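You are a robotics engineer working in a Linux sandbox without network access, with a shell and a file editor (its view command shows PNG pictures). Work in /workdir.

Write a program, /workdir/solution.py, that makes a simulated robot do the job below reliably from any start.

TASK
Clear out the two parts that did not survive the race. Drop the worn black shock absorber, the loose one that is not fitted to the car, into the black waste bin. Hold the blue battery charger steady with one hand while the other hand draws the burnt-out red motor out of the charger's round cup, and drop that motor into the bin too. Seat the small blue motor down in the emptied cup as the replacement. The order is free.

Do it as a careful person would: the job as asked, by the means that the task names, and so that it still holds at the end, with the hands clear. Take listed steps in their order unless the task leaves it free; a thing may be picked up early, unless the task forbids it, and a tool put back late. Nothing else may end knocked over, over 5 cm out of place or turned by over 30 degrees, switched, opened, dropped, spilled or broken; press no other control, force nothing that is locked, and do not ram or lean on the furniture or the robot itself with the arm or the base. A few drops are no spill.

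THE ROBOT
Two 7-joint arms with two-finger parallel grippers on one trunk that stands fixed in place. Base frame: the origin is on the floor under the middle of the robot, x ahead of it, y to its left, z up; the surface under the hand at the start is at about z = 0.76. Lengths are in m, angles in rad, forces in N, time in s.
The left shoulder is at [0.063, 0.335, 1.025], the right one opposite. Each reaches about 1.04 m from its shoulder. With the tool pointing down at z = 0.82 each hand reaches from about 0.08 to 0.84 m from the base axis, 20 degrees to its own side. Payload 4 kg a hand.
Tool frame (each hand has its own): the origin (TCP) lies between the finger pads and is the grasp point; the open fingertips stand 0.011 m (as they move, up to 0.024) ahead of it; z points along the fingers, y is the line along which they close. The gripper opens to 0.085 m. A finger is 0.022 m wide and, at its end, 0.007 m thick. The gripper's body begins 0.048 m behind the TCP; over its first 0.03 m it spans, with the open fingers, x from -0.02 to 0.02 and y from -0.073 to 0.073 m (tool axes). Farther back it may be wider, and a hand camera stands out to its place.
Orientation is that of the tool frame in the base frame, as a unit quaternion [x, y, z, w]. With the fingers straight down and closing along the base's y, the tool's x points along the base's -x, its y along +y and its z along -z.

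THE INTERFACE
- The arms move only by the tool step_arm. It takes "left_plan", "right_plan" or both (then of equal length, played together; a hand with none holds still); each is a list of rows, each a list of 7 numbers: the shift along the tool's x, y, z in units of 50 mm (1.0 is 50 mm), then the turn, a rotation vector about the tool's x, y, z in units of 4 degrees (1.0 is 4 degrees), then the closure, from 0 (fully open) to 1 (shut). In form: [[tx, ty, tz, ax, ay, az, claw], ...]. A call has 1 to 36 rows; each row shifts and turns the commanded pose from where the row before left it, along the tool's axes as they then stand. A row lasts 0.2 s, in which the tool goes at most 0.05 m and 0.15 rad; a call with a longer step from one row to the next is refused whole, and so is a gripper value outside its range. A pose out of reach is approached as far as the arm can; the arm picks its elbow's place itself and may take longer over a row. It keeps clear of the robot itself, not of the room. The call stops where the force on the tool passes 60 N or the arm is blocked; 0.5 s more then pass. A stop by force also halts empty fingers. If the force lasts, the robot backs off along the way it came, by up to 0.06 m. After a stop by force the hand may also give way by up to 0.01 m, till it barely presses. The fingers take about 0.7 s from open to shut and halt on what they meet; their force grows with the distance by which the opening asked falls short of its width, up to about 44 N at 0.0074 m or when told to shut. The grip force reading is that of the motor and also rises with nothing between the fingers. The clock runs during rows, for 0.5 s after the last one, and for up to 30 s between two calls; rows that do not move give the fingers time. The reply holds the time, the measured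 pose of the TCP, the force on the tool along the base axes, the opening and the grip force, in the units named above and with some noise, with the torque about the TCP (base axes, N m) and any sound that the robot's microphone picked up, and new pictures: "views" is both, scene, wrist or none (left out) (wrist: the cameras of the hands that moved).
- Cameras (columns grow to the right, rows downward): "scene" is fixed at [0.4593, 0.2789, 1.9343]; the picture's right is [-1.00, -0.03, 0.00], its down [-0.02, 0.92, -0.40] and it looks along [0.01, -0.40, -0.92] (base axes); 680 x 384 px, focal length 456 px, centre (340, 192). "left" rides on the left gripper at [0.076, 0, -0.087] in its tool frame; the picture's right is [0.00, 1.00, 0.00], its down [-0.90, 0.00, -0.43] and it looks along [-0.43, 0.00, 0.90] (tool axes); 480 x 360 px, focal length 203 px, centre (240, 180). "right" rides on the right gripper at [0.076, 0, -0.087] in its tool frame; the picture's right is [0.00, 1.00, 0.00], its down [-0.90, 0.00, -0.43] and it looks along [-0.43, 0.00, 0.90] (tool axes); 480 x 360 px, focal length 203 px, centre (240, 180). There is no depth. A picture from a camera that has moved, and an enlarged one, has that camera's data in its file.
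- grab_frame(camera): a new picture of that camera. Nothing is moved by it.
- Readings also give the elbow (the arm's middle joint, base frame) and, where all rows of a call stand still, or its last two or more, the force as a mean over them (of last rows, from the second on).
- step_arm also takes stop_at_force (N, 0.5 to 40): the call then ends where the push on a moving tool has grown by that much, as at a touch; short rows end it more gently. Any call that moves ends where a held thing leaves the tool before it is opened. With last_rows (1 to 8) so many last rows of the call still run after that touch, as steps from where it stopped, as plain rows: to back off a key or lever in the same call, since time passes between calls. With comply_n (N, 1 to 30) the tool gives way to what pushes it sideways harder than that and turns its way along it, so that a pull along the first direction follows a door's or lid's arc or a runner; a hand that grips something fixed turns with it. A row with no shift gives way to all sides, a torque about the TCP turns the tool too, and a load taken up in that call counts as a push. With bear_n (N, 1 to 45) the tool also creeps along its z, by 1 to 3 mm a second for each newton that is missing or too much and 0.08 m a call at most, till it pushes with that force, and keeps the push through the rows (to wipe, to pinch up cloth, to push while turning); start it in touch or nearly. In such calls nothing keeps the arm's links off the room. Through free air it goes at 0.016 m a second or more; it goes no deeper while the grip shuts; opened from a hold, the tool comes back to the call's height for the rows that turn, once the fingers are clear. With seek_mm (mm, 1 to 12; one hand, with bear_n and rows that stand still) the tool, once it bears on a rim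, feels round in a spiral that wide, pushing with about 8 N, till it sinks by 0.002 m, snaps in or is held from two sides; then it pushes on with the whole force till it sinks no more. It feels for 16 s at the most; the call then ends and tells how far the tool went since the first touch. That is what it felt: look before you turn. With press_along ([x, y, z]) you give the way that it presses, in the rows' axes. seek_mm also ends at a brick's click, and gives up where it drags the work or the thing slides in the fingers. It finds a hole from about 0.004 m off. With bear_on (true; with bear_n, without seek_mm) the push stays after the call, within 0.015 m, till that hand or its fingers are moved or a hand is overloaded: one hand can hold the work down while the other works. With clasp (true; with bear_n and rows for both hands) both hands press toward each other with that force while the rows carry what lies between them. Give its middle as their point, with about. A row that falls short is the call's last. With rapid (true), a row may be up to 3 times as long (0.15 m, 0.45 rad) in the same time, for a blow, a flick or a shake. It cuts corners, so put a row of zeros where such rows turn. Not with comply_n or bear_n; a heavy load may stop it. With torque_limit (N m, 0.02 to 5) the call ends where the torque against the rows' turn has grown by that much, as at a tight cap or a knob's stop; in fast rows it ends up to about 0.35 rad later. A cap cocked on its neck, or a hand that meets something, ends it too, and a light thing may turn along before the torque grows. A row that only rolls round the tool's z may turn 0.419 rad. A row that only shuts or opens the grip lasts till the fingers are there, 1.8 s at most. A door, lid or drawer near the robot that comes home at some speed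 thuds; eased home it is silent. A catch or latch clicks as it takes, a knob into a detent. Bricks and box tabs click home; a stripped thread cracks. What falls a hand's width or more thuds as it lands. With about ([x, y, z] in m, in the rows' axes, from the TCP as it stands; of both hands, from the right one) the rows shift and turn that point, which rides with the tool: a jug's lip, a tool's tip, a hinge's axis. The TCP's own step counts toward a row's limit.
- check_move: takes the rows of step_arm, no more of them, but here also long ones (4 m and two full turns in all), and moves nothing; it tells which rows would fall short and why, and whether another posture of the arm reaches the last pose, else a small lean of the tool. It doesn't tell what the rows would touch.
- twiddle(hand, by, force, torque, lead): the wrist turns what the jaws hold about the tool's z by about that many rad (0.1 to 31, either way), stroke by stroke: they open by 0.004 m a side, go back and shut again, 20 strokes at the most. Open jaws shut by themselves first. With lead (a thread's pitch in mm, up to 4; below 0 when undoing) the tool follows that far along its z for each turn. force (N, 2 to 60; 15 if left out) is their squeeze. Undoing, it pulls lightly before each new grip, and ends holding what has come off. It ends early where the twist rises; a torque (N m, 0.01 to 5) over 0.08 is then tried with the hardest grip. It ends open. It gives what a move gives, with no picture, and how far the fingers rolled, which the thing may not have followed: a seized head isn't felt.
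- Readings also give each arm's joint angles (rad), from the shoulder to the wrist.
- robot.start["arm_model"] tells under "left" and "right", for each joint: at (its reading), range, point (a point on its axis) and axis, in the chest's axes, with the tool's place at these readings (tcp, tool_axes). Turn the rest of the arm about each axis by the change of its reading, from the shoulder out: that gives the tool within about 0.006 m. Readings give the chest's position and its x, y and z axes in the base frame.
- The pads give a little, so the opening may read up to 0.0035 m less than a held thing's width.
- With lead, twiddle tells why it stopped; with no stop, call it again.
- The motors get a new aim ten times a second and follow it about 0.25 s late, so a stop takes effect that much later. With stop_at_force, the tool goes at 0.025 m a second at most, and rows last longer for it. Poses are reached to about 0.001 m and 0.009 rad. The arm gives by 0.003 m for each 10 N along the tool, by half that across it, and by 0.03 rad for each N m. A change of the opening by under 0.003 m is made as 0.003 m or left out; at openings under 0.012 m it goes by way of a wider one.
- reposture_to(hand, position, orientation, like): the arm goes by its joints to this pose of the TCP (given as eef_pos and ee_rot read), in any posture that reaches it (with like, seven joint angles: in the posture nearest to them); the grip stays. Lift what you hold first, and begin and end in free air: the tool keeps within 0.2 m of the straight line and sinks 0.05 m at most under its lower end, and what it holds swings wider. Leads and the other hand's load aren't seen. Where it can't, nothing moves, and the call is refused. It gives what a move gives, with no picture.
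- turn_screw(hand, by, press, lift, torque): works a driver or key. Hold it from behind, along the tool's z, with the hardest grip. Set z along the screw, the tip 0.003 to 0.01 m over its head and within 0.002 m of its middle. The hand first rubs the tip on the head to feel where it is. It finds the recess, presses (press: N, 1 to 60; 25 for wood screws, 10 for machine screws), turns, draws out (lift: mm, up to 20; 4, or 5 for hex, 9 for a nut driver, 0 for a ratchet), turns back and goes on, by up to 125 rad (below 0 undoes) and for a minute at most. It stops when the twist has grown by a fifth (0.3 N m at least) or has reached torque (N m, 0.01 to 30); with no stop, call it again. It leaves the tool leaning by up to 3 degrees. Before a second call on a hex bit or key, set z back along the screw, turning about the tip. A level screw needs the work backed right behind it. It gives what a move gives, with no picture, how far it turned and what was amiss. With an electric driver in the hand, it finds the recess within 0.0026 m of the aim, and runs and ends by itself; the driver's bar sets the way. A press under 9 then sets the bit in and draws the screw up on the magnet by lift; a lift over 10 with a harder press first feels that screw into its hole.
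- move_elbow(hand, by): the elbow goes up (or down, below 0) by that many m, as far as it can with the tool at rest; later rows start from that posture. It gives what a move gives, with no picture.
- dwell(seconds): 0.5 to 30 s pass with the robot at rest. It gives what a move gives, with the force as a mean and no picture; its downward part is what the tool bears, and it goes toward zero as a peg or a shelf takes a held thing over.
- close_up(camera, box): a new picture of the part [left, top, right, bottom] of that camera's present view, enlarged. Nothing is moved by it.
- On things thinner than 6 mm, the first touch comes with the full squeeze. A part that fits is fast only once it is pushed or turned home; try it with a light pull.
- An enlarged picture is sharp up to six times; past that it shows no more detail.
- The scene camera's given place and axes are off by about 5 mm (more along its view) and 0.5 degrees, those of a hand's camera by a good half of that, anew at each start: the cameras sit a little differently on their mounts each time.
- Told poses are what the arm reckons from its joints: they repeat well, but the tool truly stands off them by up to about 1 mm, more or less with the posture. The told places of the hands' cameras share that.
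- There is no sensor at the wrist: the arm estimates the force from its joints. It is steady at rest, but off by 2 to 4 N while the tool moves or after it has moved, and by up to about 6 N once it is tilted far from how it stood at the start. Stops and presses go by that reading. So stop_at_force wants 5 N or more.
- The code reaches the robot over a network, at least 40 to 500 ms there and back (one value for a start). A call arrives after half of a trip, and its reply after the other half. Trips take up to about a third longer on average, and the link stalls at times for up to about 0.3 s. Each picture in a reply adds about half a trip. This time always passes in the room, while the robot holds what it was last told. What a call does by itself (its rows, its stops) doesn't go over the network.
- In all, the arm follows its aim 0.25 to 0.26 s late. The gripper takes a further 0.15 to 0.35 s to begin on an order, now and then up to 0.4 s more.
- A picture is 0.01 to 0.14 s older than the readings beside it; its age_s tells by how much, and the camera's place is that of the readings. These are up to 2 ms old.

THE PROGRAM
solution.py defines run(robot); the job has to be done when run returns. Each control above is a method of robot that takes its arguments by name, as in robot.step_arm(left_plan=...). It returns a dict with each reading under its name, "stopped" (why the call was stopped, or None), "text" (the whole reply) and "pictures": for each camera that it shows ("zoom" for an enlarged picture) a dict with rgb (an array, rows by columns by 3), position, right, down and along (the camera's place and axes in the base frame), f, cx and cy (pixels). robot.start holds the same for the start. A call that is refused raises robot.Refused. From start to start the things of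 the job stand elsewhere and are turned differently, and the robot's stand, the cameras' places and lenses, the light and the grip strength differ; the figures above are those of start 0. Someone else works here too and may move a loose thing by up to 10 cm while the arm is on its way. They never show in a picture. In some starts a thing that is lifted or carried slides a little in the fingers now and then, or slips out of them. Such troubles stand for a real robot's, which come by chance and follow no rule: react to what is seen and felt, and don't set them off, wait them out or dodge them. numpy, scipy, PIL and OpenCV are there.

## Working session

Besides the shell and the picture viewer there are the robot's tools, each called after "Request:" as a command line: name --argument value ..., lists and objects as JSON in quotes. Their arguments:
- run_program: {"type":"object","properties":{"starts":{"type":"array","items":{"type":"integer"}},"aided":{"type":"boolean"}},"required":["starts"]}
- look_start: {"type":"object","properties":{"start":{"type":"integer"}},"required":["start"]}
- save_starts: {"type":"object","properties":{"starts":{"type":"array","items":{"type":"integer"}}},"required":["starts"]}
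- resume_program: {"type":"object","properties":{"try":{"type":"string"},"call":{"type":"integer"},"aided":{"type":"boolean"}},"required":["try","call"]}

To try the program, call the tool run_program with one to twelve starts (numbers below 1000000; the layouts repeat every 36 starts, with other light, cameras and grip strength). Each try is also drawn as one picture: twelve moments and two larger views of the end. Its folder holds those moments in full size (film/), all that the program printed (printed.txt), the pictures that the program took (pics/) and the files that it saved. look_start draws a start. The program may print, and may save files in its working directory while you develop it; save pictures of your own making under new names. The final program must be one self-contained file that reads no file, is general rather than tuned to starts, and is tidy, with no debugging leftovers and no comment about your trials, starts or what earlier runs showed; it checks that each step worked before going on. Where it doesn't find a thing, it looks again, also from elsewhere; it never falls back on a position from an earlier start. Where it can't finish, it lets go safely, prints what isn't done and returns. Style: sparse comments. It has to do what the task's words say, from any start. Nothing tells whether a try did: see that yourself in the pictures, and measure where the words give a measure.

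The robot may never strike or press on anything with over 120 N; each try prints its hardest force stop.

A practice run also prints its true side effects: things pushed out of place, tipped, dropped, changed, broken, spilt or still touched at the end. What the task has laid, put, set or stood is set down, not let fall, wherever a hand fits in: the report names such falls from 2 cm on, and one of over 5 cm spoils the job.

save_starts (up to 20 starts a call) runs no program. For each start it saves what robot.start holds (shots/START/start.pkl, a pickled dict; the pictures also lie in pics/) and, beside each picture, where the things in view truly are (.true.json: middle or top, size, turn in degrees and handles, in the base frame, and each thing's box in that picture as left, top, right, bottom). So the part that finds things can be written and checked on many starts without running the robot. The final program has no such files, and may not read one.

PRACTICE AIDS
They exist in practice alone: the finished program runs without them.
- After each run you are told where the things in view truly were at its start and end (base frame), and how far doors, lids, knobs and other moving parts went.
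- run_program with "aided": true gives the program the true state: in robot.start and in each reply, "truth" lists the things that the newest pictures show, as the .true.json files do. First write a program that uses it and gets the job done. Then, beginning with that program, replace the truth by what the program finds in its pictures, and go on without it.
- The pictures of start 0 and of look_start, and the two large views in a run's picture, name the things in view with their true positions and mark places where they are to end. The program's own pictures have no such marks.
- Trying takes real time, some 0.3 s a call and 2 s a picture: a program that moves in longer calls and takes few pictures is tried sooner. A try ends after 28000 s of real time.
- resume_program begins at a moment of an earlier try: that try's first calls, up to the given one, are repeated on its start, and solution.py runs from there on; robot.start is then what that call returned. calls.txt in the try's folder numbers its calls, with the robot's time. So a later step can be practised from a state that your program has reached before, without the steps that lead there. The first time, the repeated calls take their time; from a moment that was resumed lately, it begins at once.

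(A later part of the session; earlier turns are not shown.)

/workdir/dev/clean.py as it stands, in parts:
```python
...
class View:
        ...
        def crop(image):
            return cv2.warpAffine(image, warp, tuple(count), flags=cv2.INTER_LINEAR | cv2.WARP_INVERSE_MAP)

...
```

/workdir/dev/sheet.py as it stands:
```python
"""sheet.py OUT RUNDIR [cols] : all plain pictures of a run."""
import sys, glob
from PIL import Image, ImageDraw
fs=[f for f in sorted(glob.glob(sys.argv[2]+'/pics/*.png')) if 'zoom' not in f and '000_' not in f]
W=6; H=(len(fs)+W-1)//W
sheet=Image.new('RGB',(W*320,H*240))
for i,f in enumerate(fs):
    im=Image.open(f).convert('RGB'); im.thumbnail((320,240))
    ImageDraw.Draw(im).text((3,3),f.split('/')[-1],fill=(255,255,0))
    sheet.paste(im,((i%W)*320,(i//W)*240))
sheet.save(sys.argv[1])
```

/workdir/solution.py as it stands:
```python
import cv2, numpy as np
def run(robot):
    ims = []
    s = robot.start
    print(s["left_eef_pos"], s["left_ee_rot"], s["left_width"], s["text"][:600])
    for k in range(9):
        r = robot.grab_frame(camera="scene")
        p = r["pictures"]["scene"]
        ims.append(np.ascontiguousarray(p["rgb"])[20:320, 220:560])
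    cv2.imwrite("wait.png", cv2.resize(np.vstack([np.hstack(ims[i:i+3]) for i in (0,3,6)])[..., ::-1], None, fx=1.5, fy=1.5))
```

View /workdir/runs/053_start552463/wait.png

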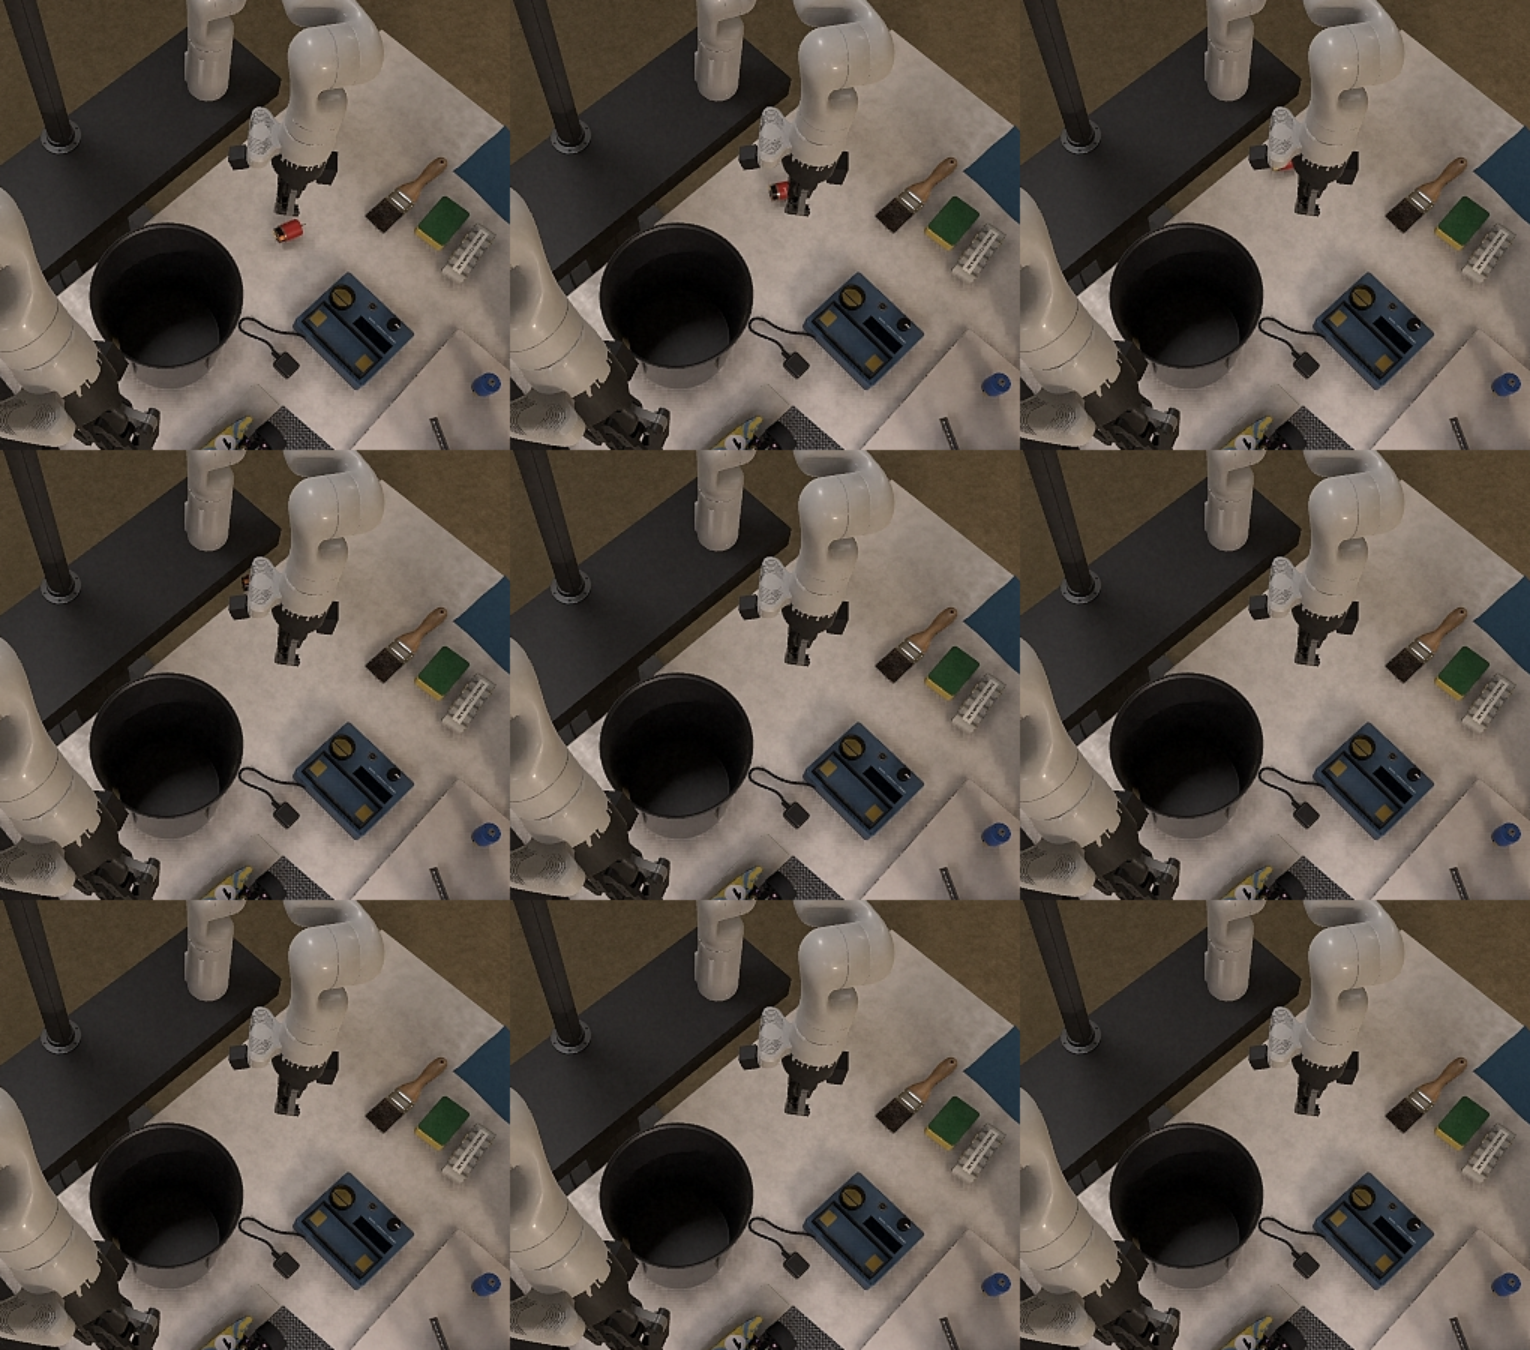

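```bash
cd /workdir; cp dev/final_052.py solution.py; grep -n "def carry" -A52 solution.py | tail -22
```

```text
1464-        good &= (room > np.minimum(pilot.clearance(hand, pilot.joints(hand), solids) - 0.002 + 0.2 * travelled, 0)).all(1)
1465-        good &= arm.slack(trail[:, 3:]).min(1) > 0.06
1466-        steps = np.linalg.norm(np.diff(path, axis=1), axis=2)
1467-        worth = (merit[index[pick]] + 2 * np.minimum(arm.slack(trail[:, -1]), 0.4) + 20 * np.minimum(room[:, -1], 0.03)
1468-                 + 40 * np.minimum(room + 0.3 * np.maximum(0, 0.1 - travelled), 0.025).min(1)
1469-                 - (steps * self.fall_risk(path[:, 1:])).sum(1) - 0.2 * np.linalg.norm(twist[pick], axis=1))
1470-        if good.any():
1471-            k = np.flatnonzero(good)[np.argmax(worth[good])]
1472-            pilot.make_way(other(hand), trail[k], solids)
1473-            self.check_hold()
1474-            self.check_hold(pilot.glide(hand, [(p[k], r[k]) for p, r in stations[1:]], 0.035))
1475-            return index[pick[k]]
1476-        k = np.argmax(score - 0.2 * np.linalg.norm(q - pilot.joints(hand), axis=1))
1477-        try:
1478-            pilot.travel(hand, q[k], solids)
1479-        except Trouble:
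1480-            pilot.stay(hand, 4)
1481-            raise
1482-        finally:
1483-            self.check_hold()
1484-        return index[k]
1485-
```

```bash
cd /workdir/runs; ls | sed 's/_.*//' | sort | uniq -c | awk '$1>=4{printf "%s:%s ",$2,$1}'; echo; grep -l "nowhere to be seen" */printed.txt; echo; for d in */; do n=$(grep -c dwell $d/calls.txt 2>/dev/null); if [ "${n:-0}" -gt 0 ]; then echo "$d $n $(grep -i -m3 'slip' $d/printed.txt | tr '\n' '|' | cut -c1-200)"; fi; done
```

```text
008:4 009:8 011:6 013:5 016:6 017:8 018:10 020:10 029:12 030:12 033:12 034:12 035:12 036:12 037:12 043:10 044:12 047:12 052:12 
052_start552463/printed.txt

008_start0/ 2 seat_blue TROUBLE the blue motor slipped out of the fingers 87.6|clear_shock TROUBLE the shock absorber slipped out of the fingers 141.1|
009_start10/ 1 
009_start3/ 3 
009_start4/ 1 
011_start12/ 1 
011_start14/ 2 
011_start3/ 1 
013_start3/ 1 
015_start15/ 1 
017_start19/ 1 
018_start31/ 1 
018_start33/ 3 
018_start53/ 1 
019_start33/ 2 
020_start33/ 1 
022_start31/ 1 
023_start31/ 6 
024_start15/ 1 
025_start31/ 6 
026_start31/ 1 
029_start122/ 2 
030_start129/ 1 
030_start134/ 2 
031_start131/ 1 
032_start131/ 14 
033_start151/ 2 
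033_start171/ 3 
034_start154/ 2 
035_start46803/ 2 
035_start57606/ 2 
036_start101611/ 1 
036_start111481/ 1 
036_start96676/ 2 
037_start195200/ 1 
037_start233195/ 1 
037_start255992/ 1 
038_start131/ 9 
040_start131/ 2 
041_start131/ 6 
044_start342693/ 1 
044_start367617/ 1 
044_start373848/ 1 
045_start367617/ 1 
046_start367617/ 2 
047_start648002/ 1 
047_start704081/ 1 
047_start716543/ 2 
048_start704081/ 6 
049_start704081/ 1 
050_start704081/ 1 
051_start704081/ 1 
052_start552463/ 2 
052_start564925/ 2 
```

```bash
cd /workdir/runs; cat ../dev/binviews.py; python ../dev/binviews.py /workdir/v/x.png 052_start546232 052_start558694 052_start564925 052_start571156 052_start583618 052_start589849 052_start602311 047_start648002 047_start672926 047_start691619 047_start710312
```

```text
"""Per run: the last hand picture over the bin (cropped to its floor) and the last hand picture of all."""
import sys, glob, json, numpy as np
from PIL import Image, ImageDraw
tiles=[]
for d in sys.argv[2:]:
    fs=[f for f in sorted(glob.glob(d+'/pics/*.png')) if 'zoom' not in f and 'scene' not in f][4:]
    over=[f for f in fs if (np.asarray(Image.open(f).convert('L'))[40:220,150:330]<60).mean()>0.8]
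    a=Image.open(over[-1]).convert('RGB').point(lambda v:int(255*(v/255)**0.5)).crop((140,70,340,270)).resize((300,300),Image.LANCZOS)
    b=Image.open(fs[-1]).convert('RGB').crop((90,30,390,330))
    for im,f in ((a,over[-1]),(b,fs[-1])):
        ImageDraw.Draw(im).text((3,3),d.split('start')[-1]+' '+f.split('/')[-1],fill=(255,255,0)); tiles.append(im)
W=6
sheet=Image.new('RGB',(W*300,(len(tiles)+W-1)//W*300))
for i,im in enumerate(tiles): sheet.paste(im,(i%W*300,i//W*300))
sheet.save(sys.argv[1])
```

View /workdir/v/x.png

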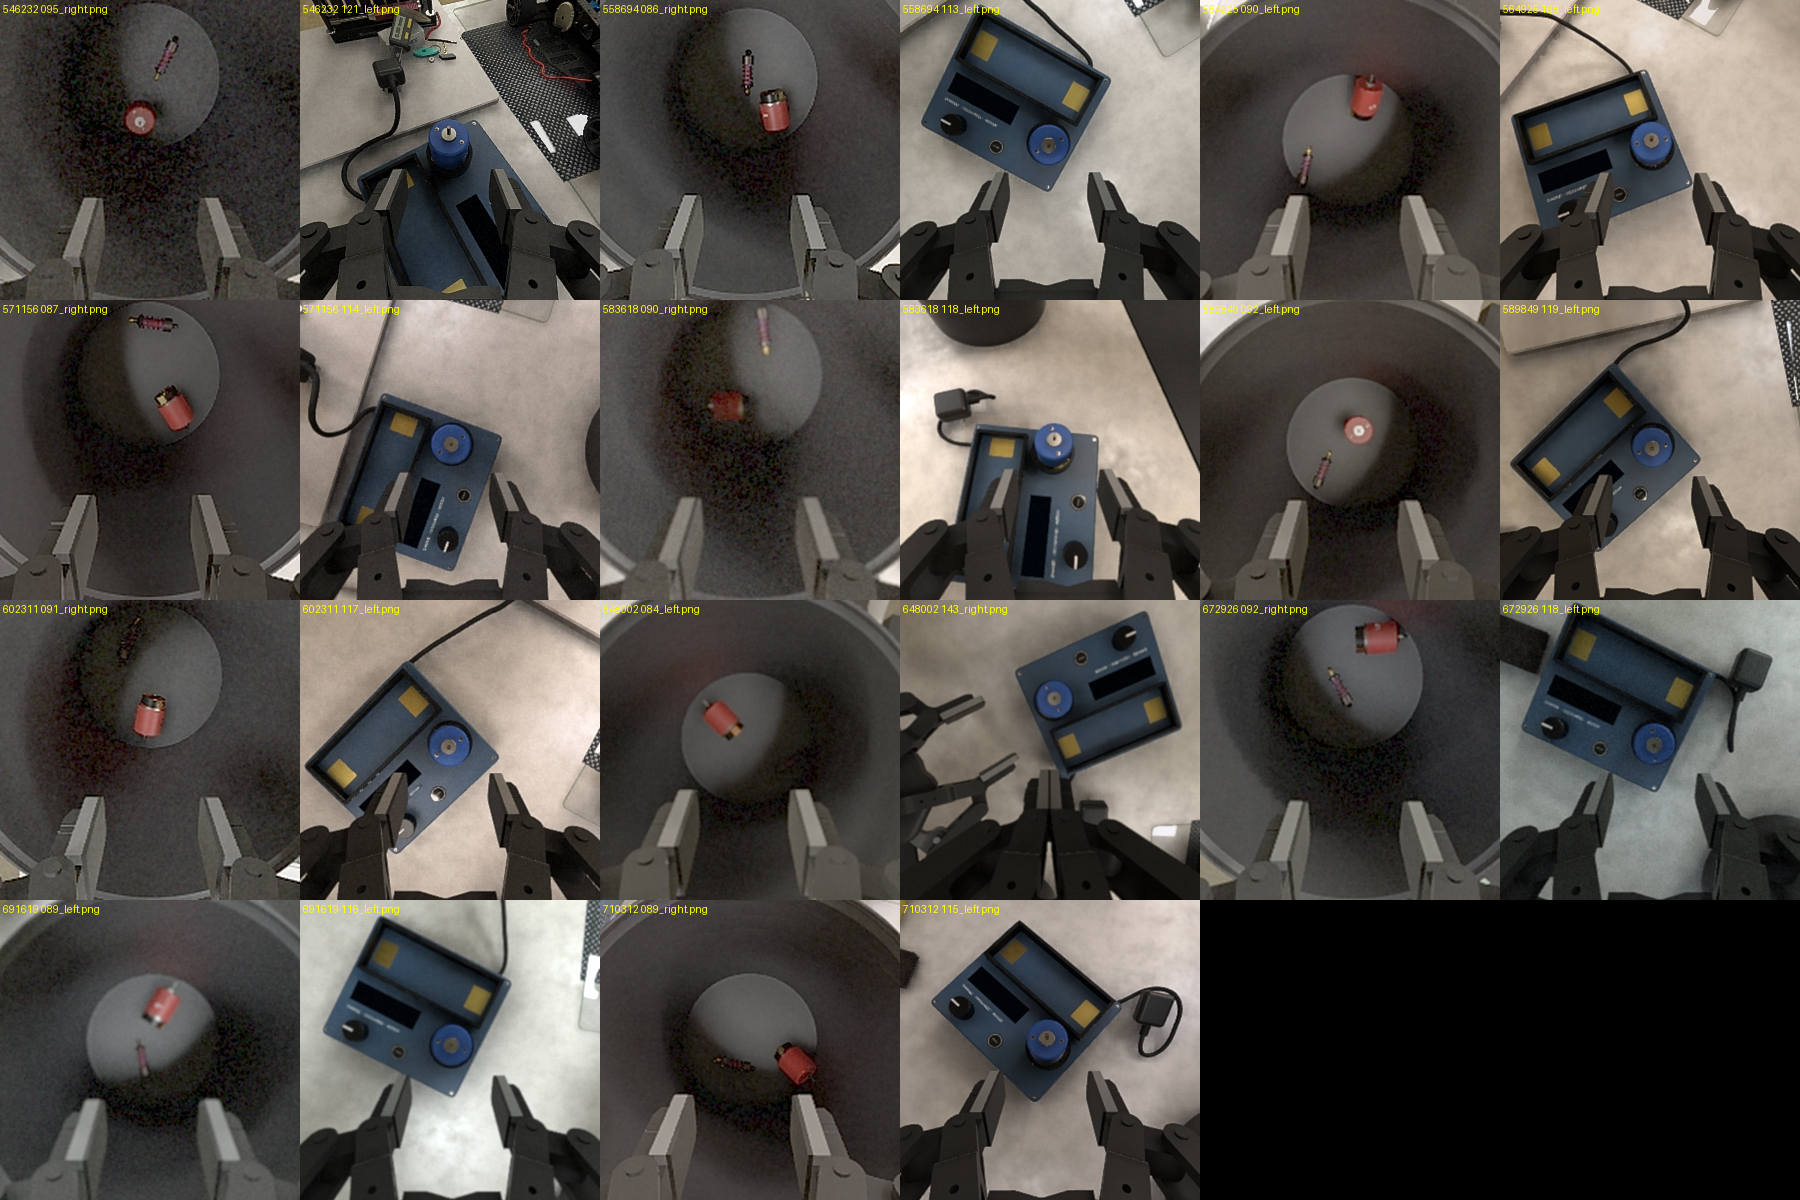

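```bash
cd /workdir; python dev/sheet.py v/s648.png runs/047_start648002; python - <<'E'
from PIL import Image
im=Image.open('/workdir/v/s648.png'); print(im.size)
im=im.crop((0,480,im.size[0],im.size[1])).point(lambda v:int(255*(v/255)**0.7)); im.save('/workdir/v/s648.png')
E
grep -n dwell runs/047_start648002/calls.txt
```

```text
(1920, 1440)
82:82 185.1 s dwell
```

View /workdir/v/s648.png

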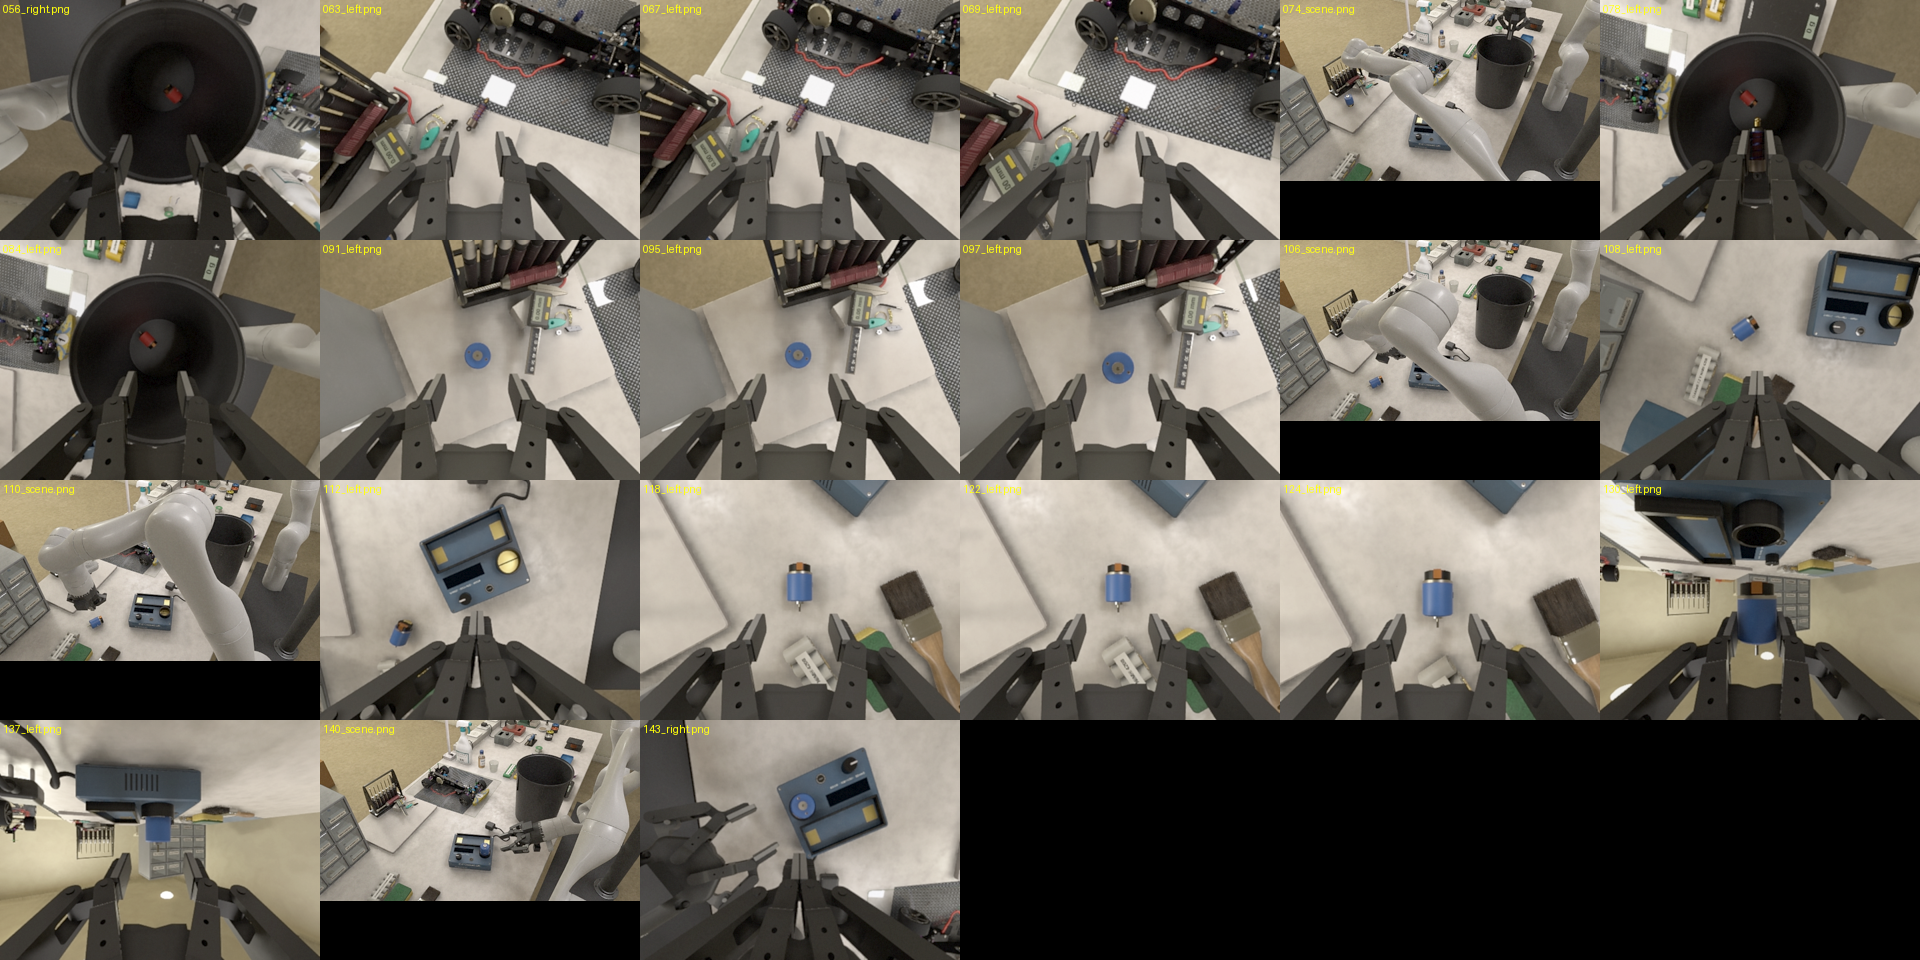

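```bash
cd /workdir; python - <<'E'
from PIL import Image
d='/workdir/runs/047_start648002/pics/'
out=Image.new('RGB',(1500,750))
for i,f in enumerate(('076_left','084_left')):
    im=Image.open(d+f+'.png').convert('RGB').crop((170,100,310,240)).point(lambda v:min(255,int(400*(v/255)**0.6))).resize((750,750),Image.LANCZOS)
    out.paste(im,(750*i,0))
out.save('/workdir/v/x.png')
E
```

```text
Traceback (most recent call last):
  File "<stdin>", line 5, in <module>
FileNotFoundError: [Errno 2] No such file or directory: '/workdir/runs/047_start648002/pics/076_left.png'
```

View /workdir/v/x.png

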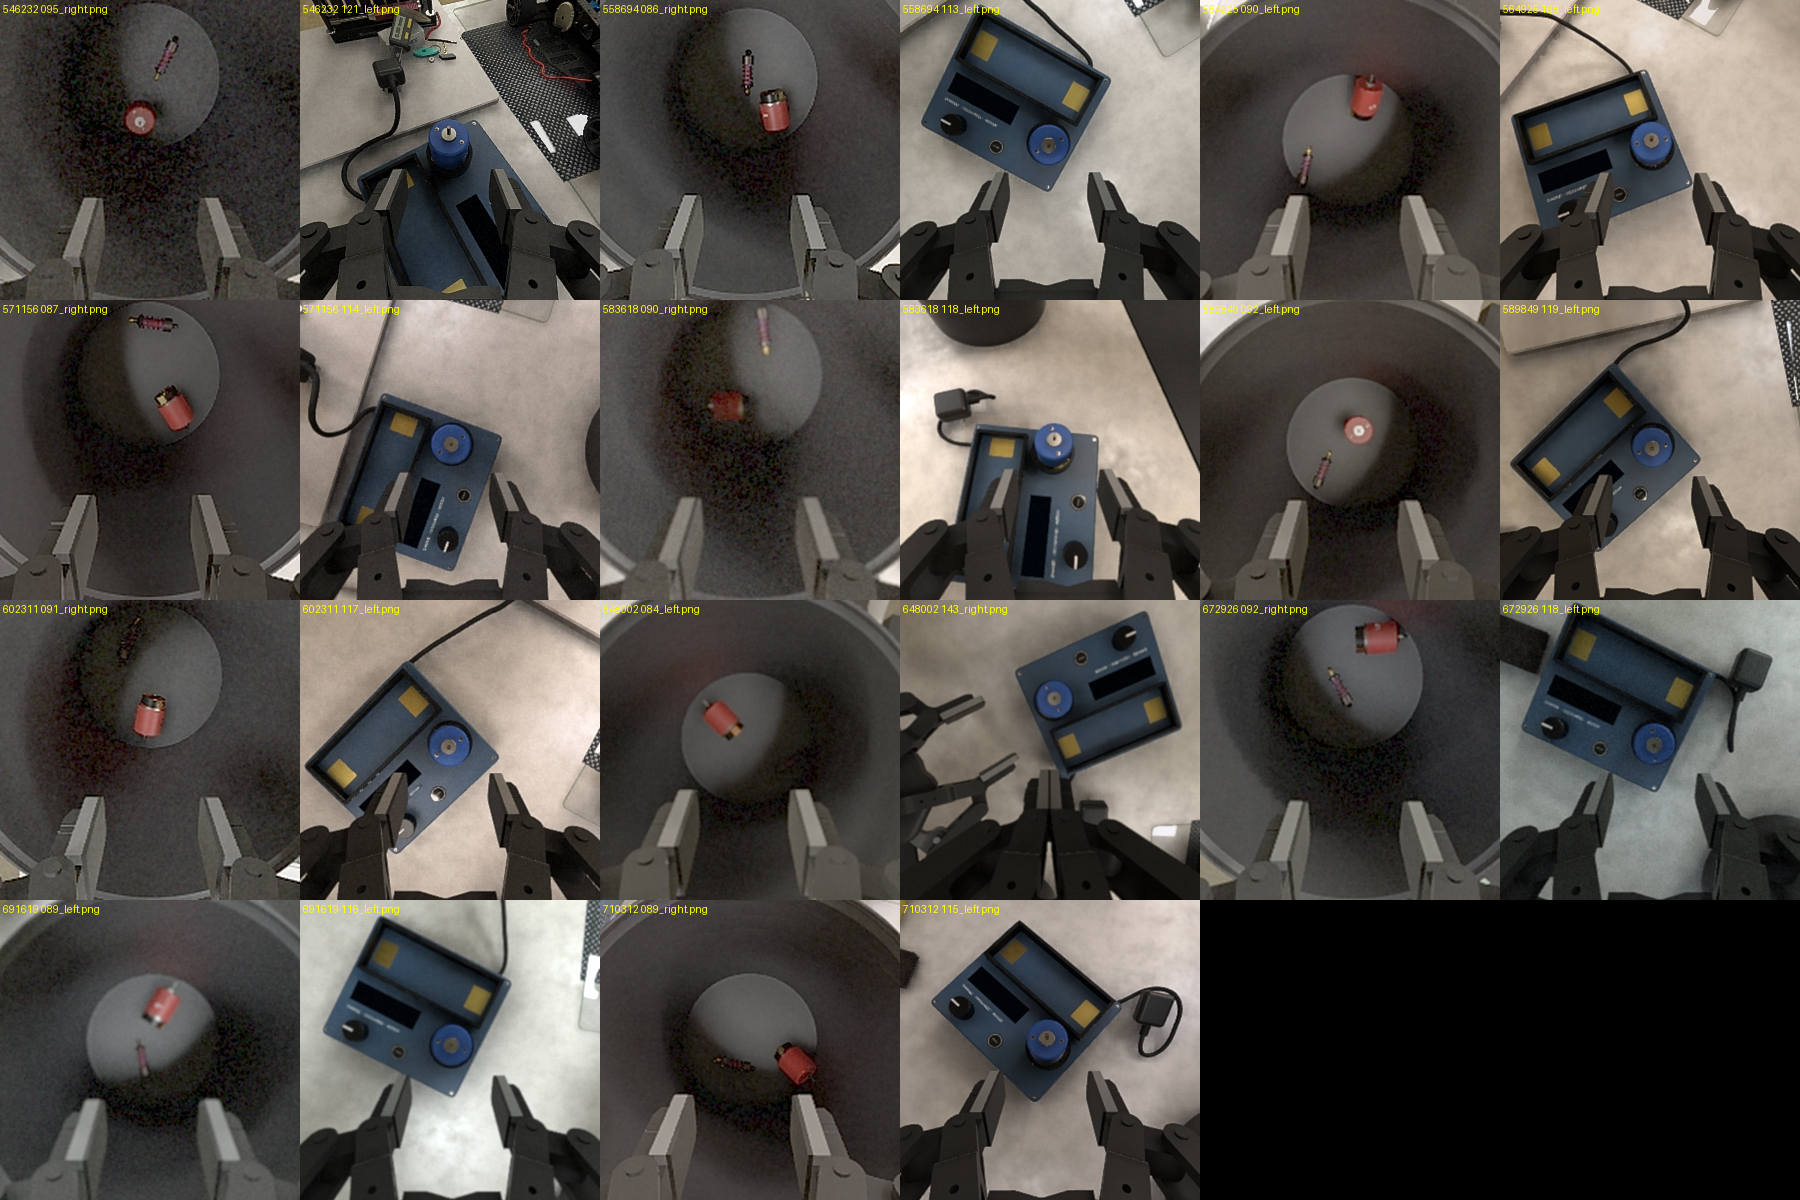

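```bash
cd /workdir; python - <<'E'
from PIL import Image
import glob
d='/workdir/runs/047_start648002/pics/'
fs=sorted(glob.glob(d+'07[5-9]_left.png'))[:1]+[d+'084_left.png']
out=Image.new('RGB',(1200,600))
for i,f in enumerate(fs):
    im=Image.open(f).convert('RGB').crop((170,100,310,240)).point(lambda v:min(255,int(400*(v/255)**0.6))).resize((600,600),Image.LANCZOS)
    out.paste(im,(600*i,0))
out.save('/workdir/v/y.png')
E
```

```text
(no output)
```

View /workdir/v/y.png

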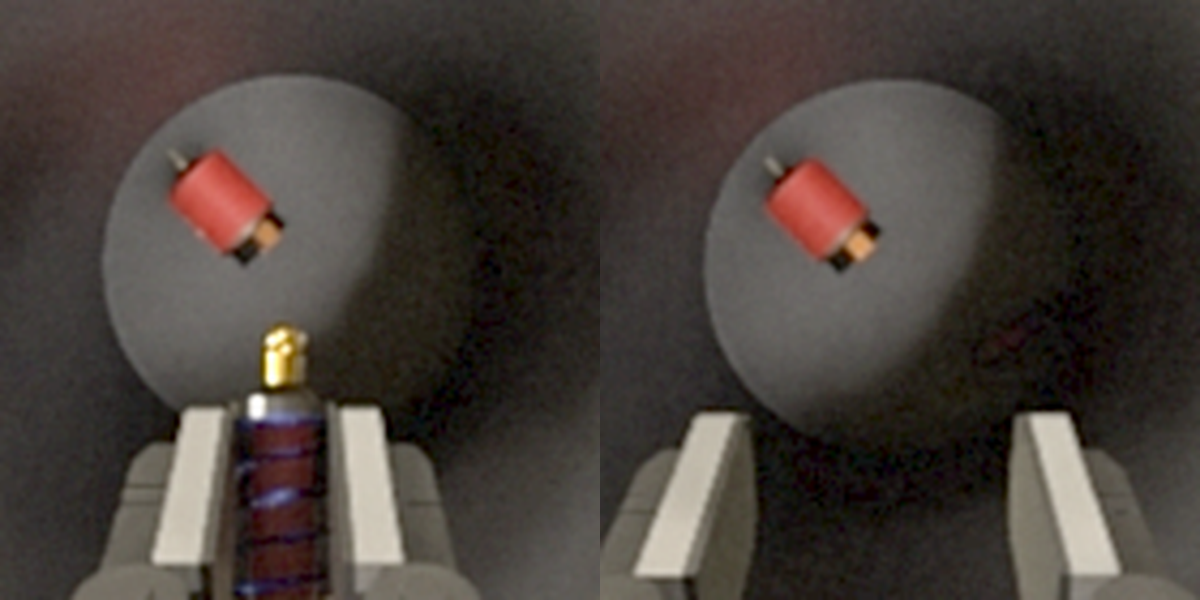

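```bash
cd /workdir; cmp solution.py dev/final_052.py && echo same; ls runs | grep -E "720002|726233|732464|738695|744926|751157|757388|763619|769850|776081|782312|788543"
```

```text
same
```

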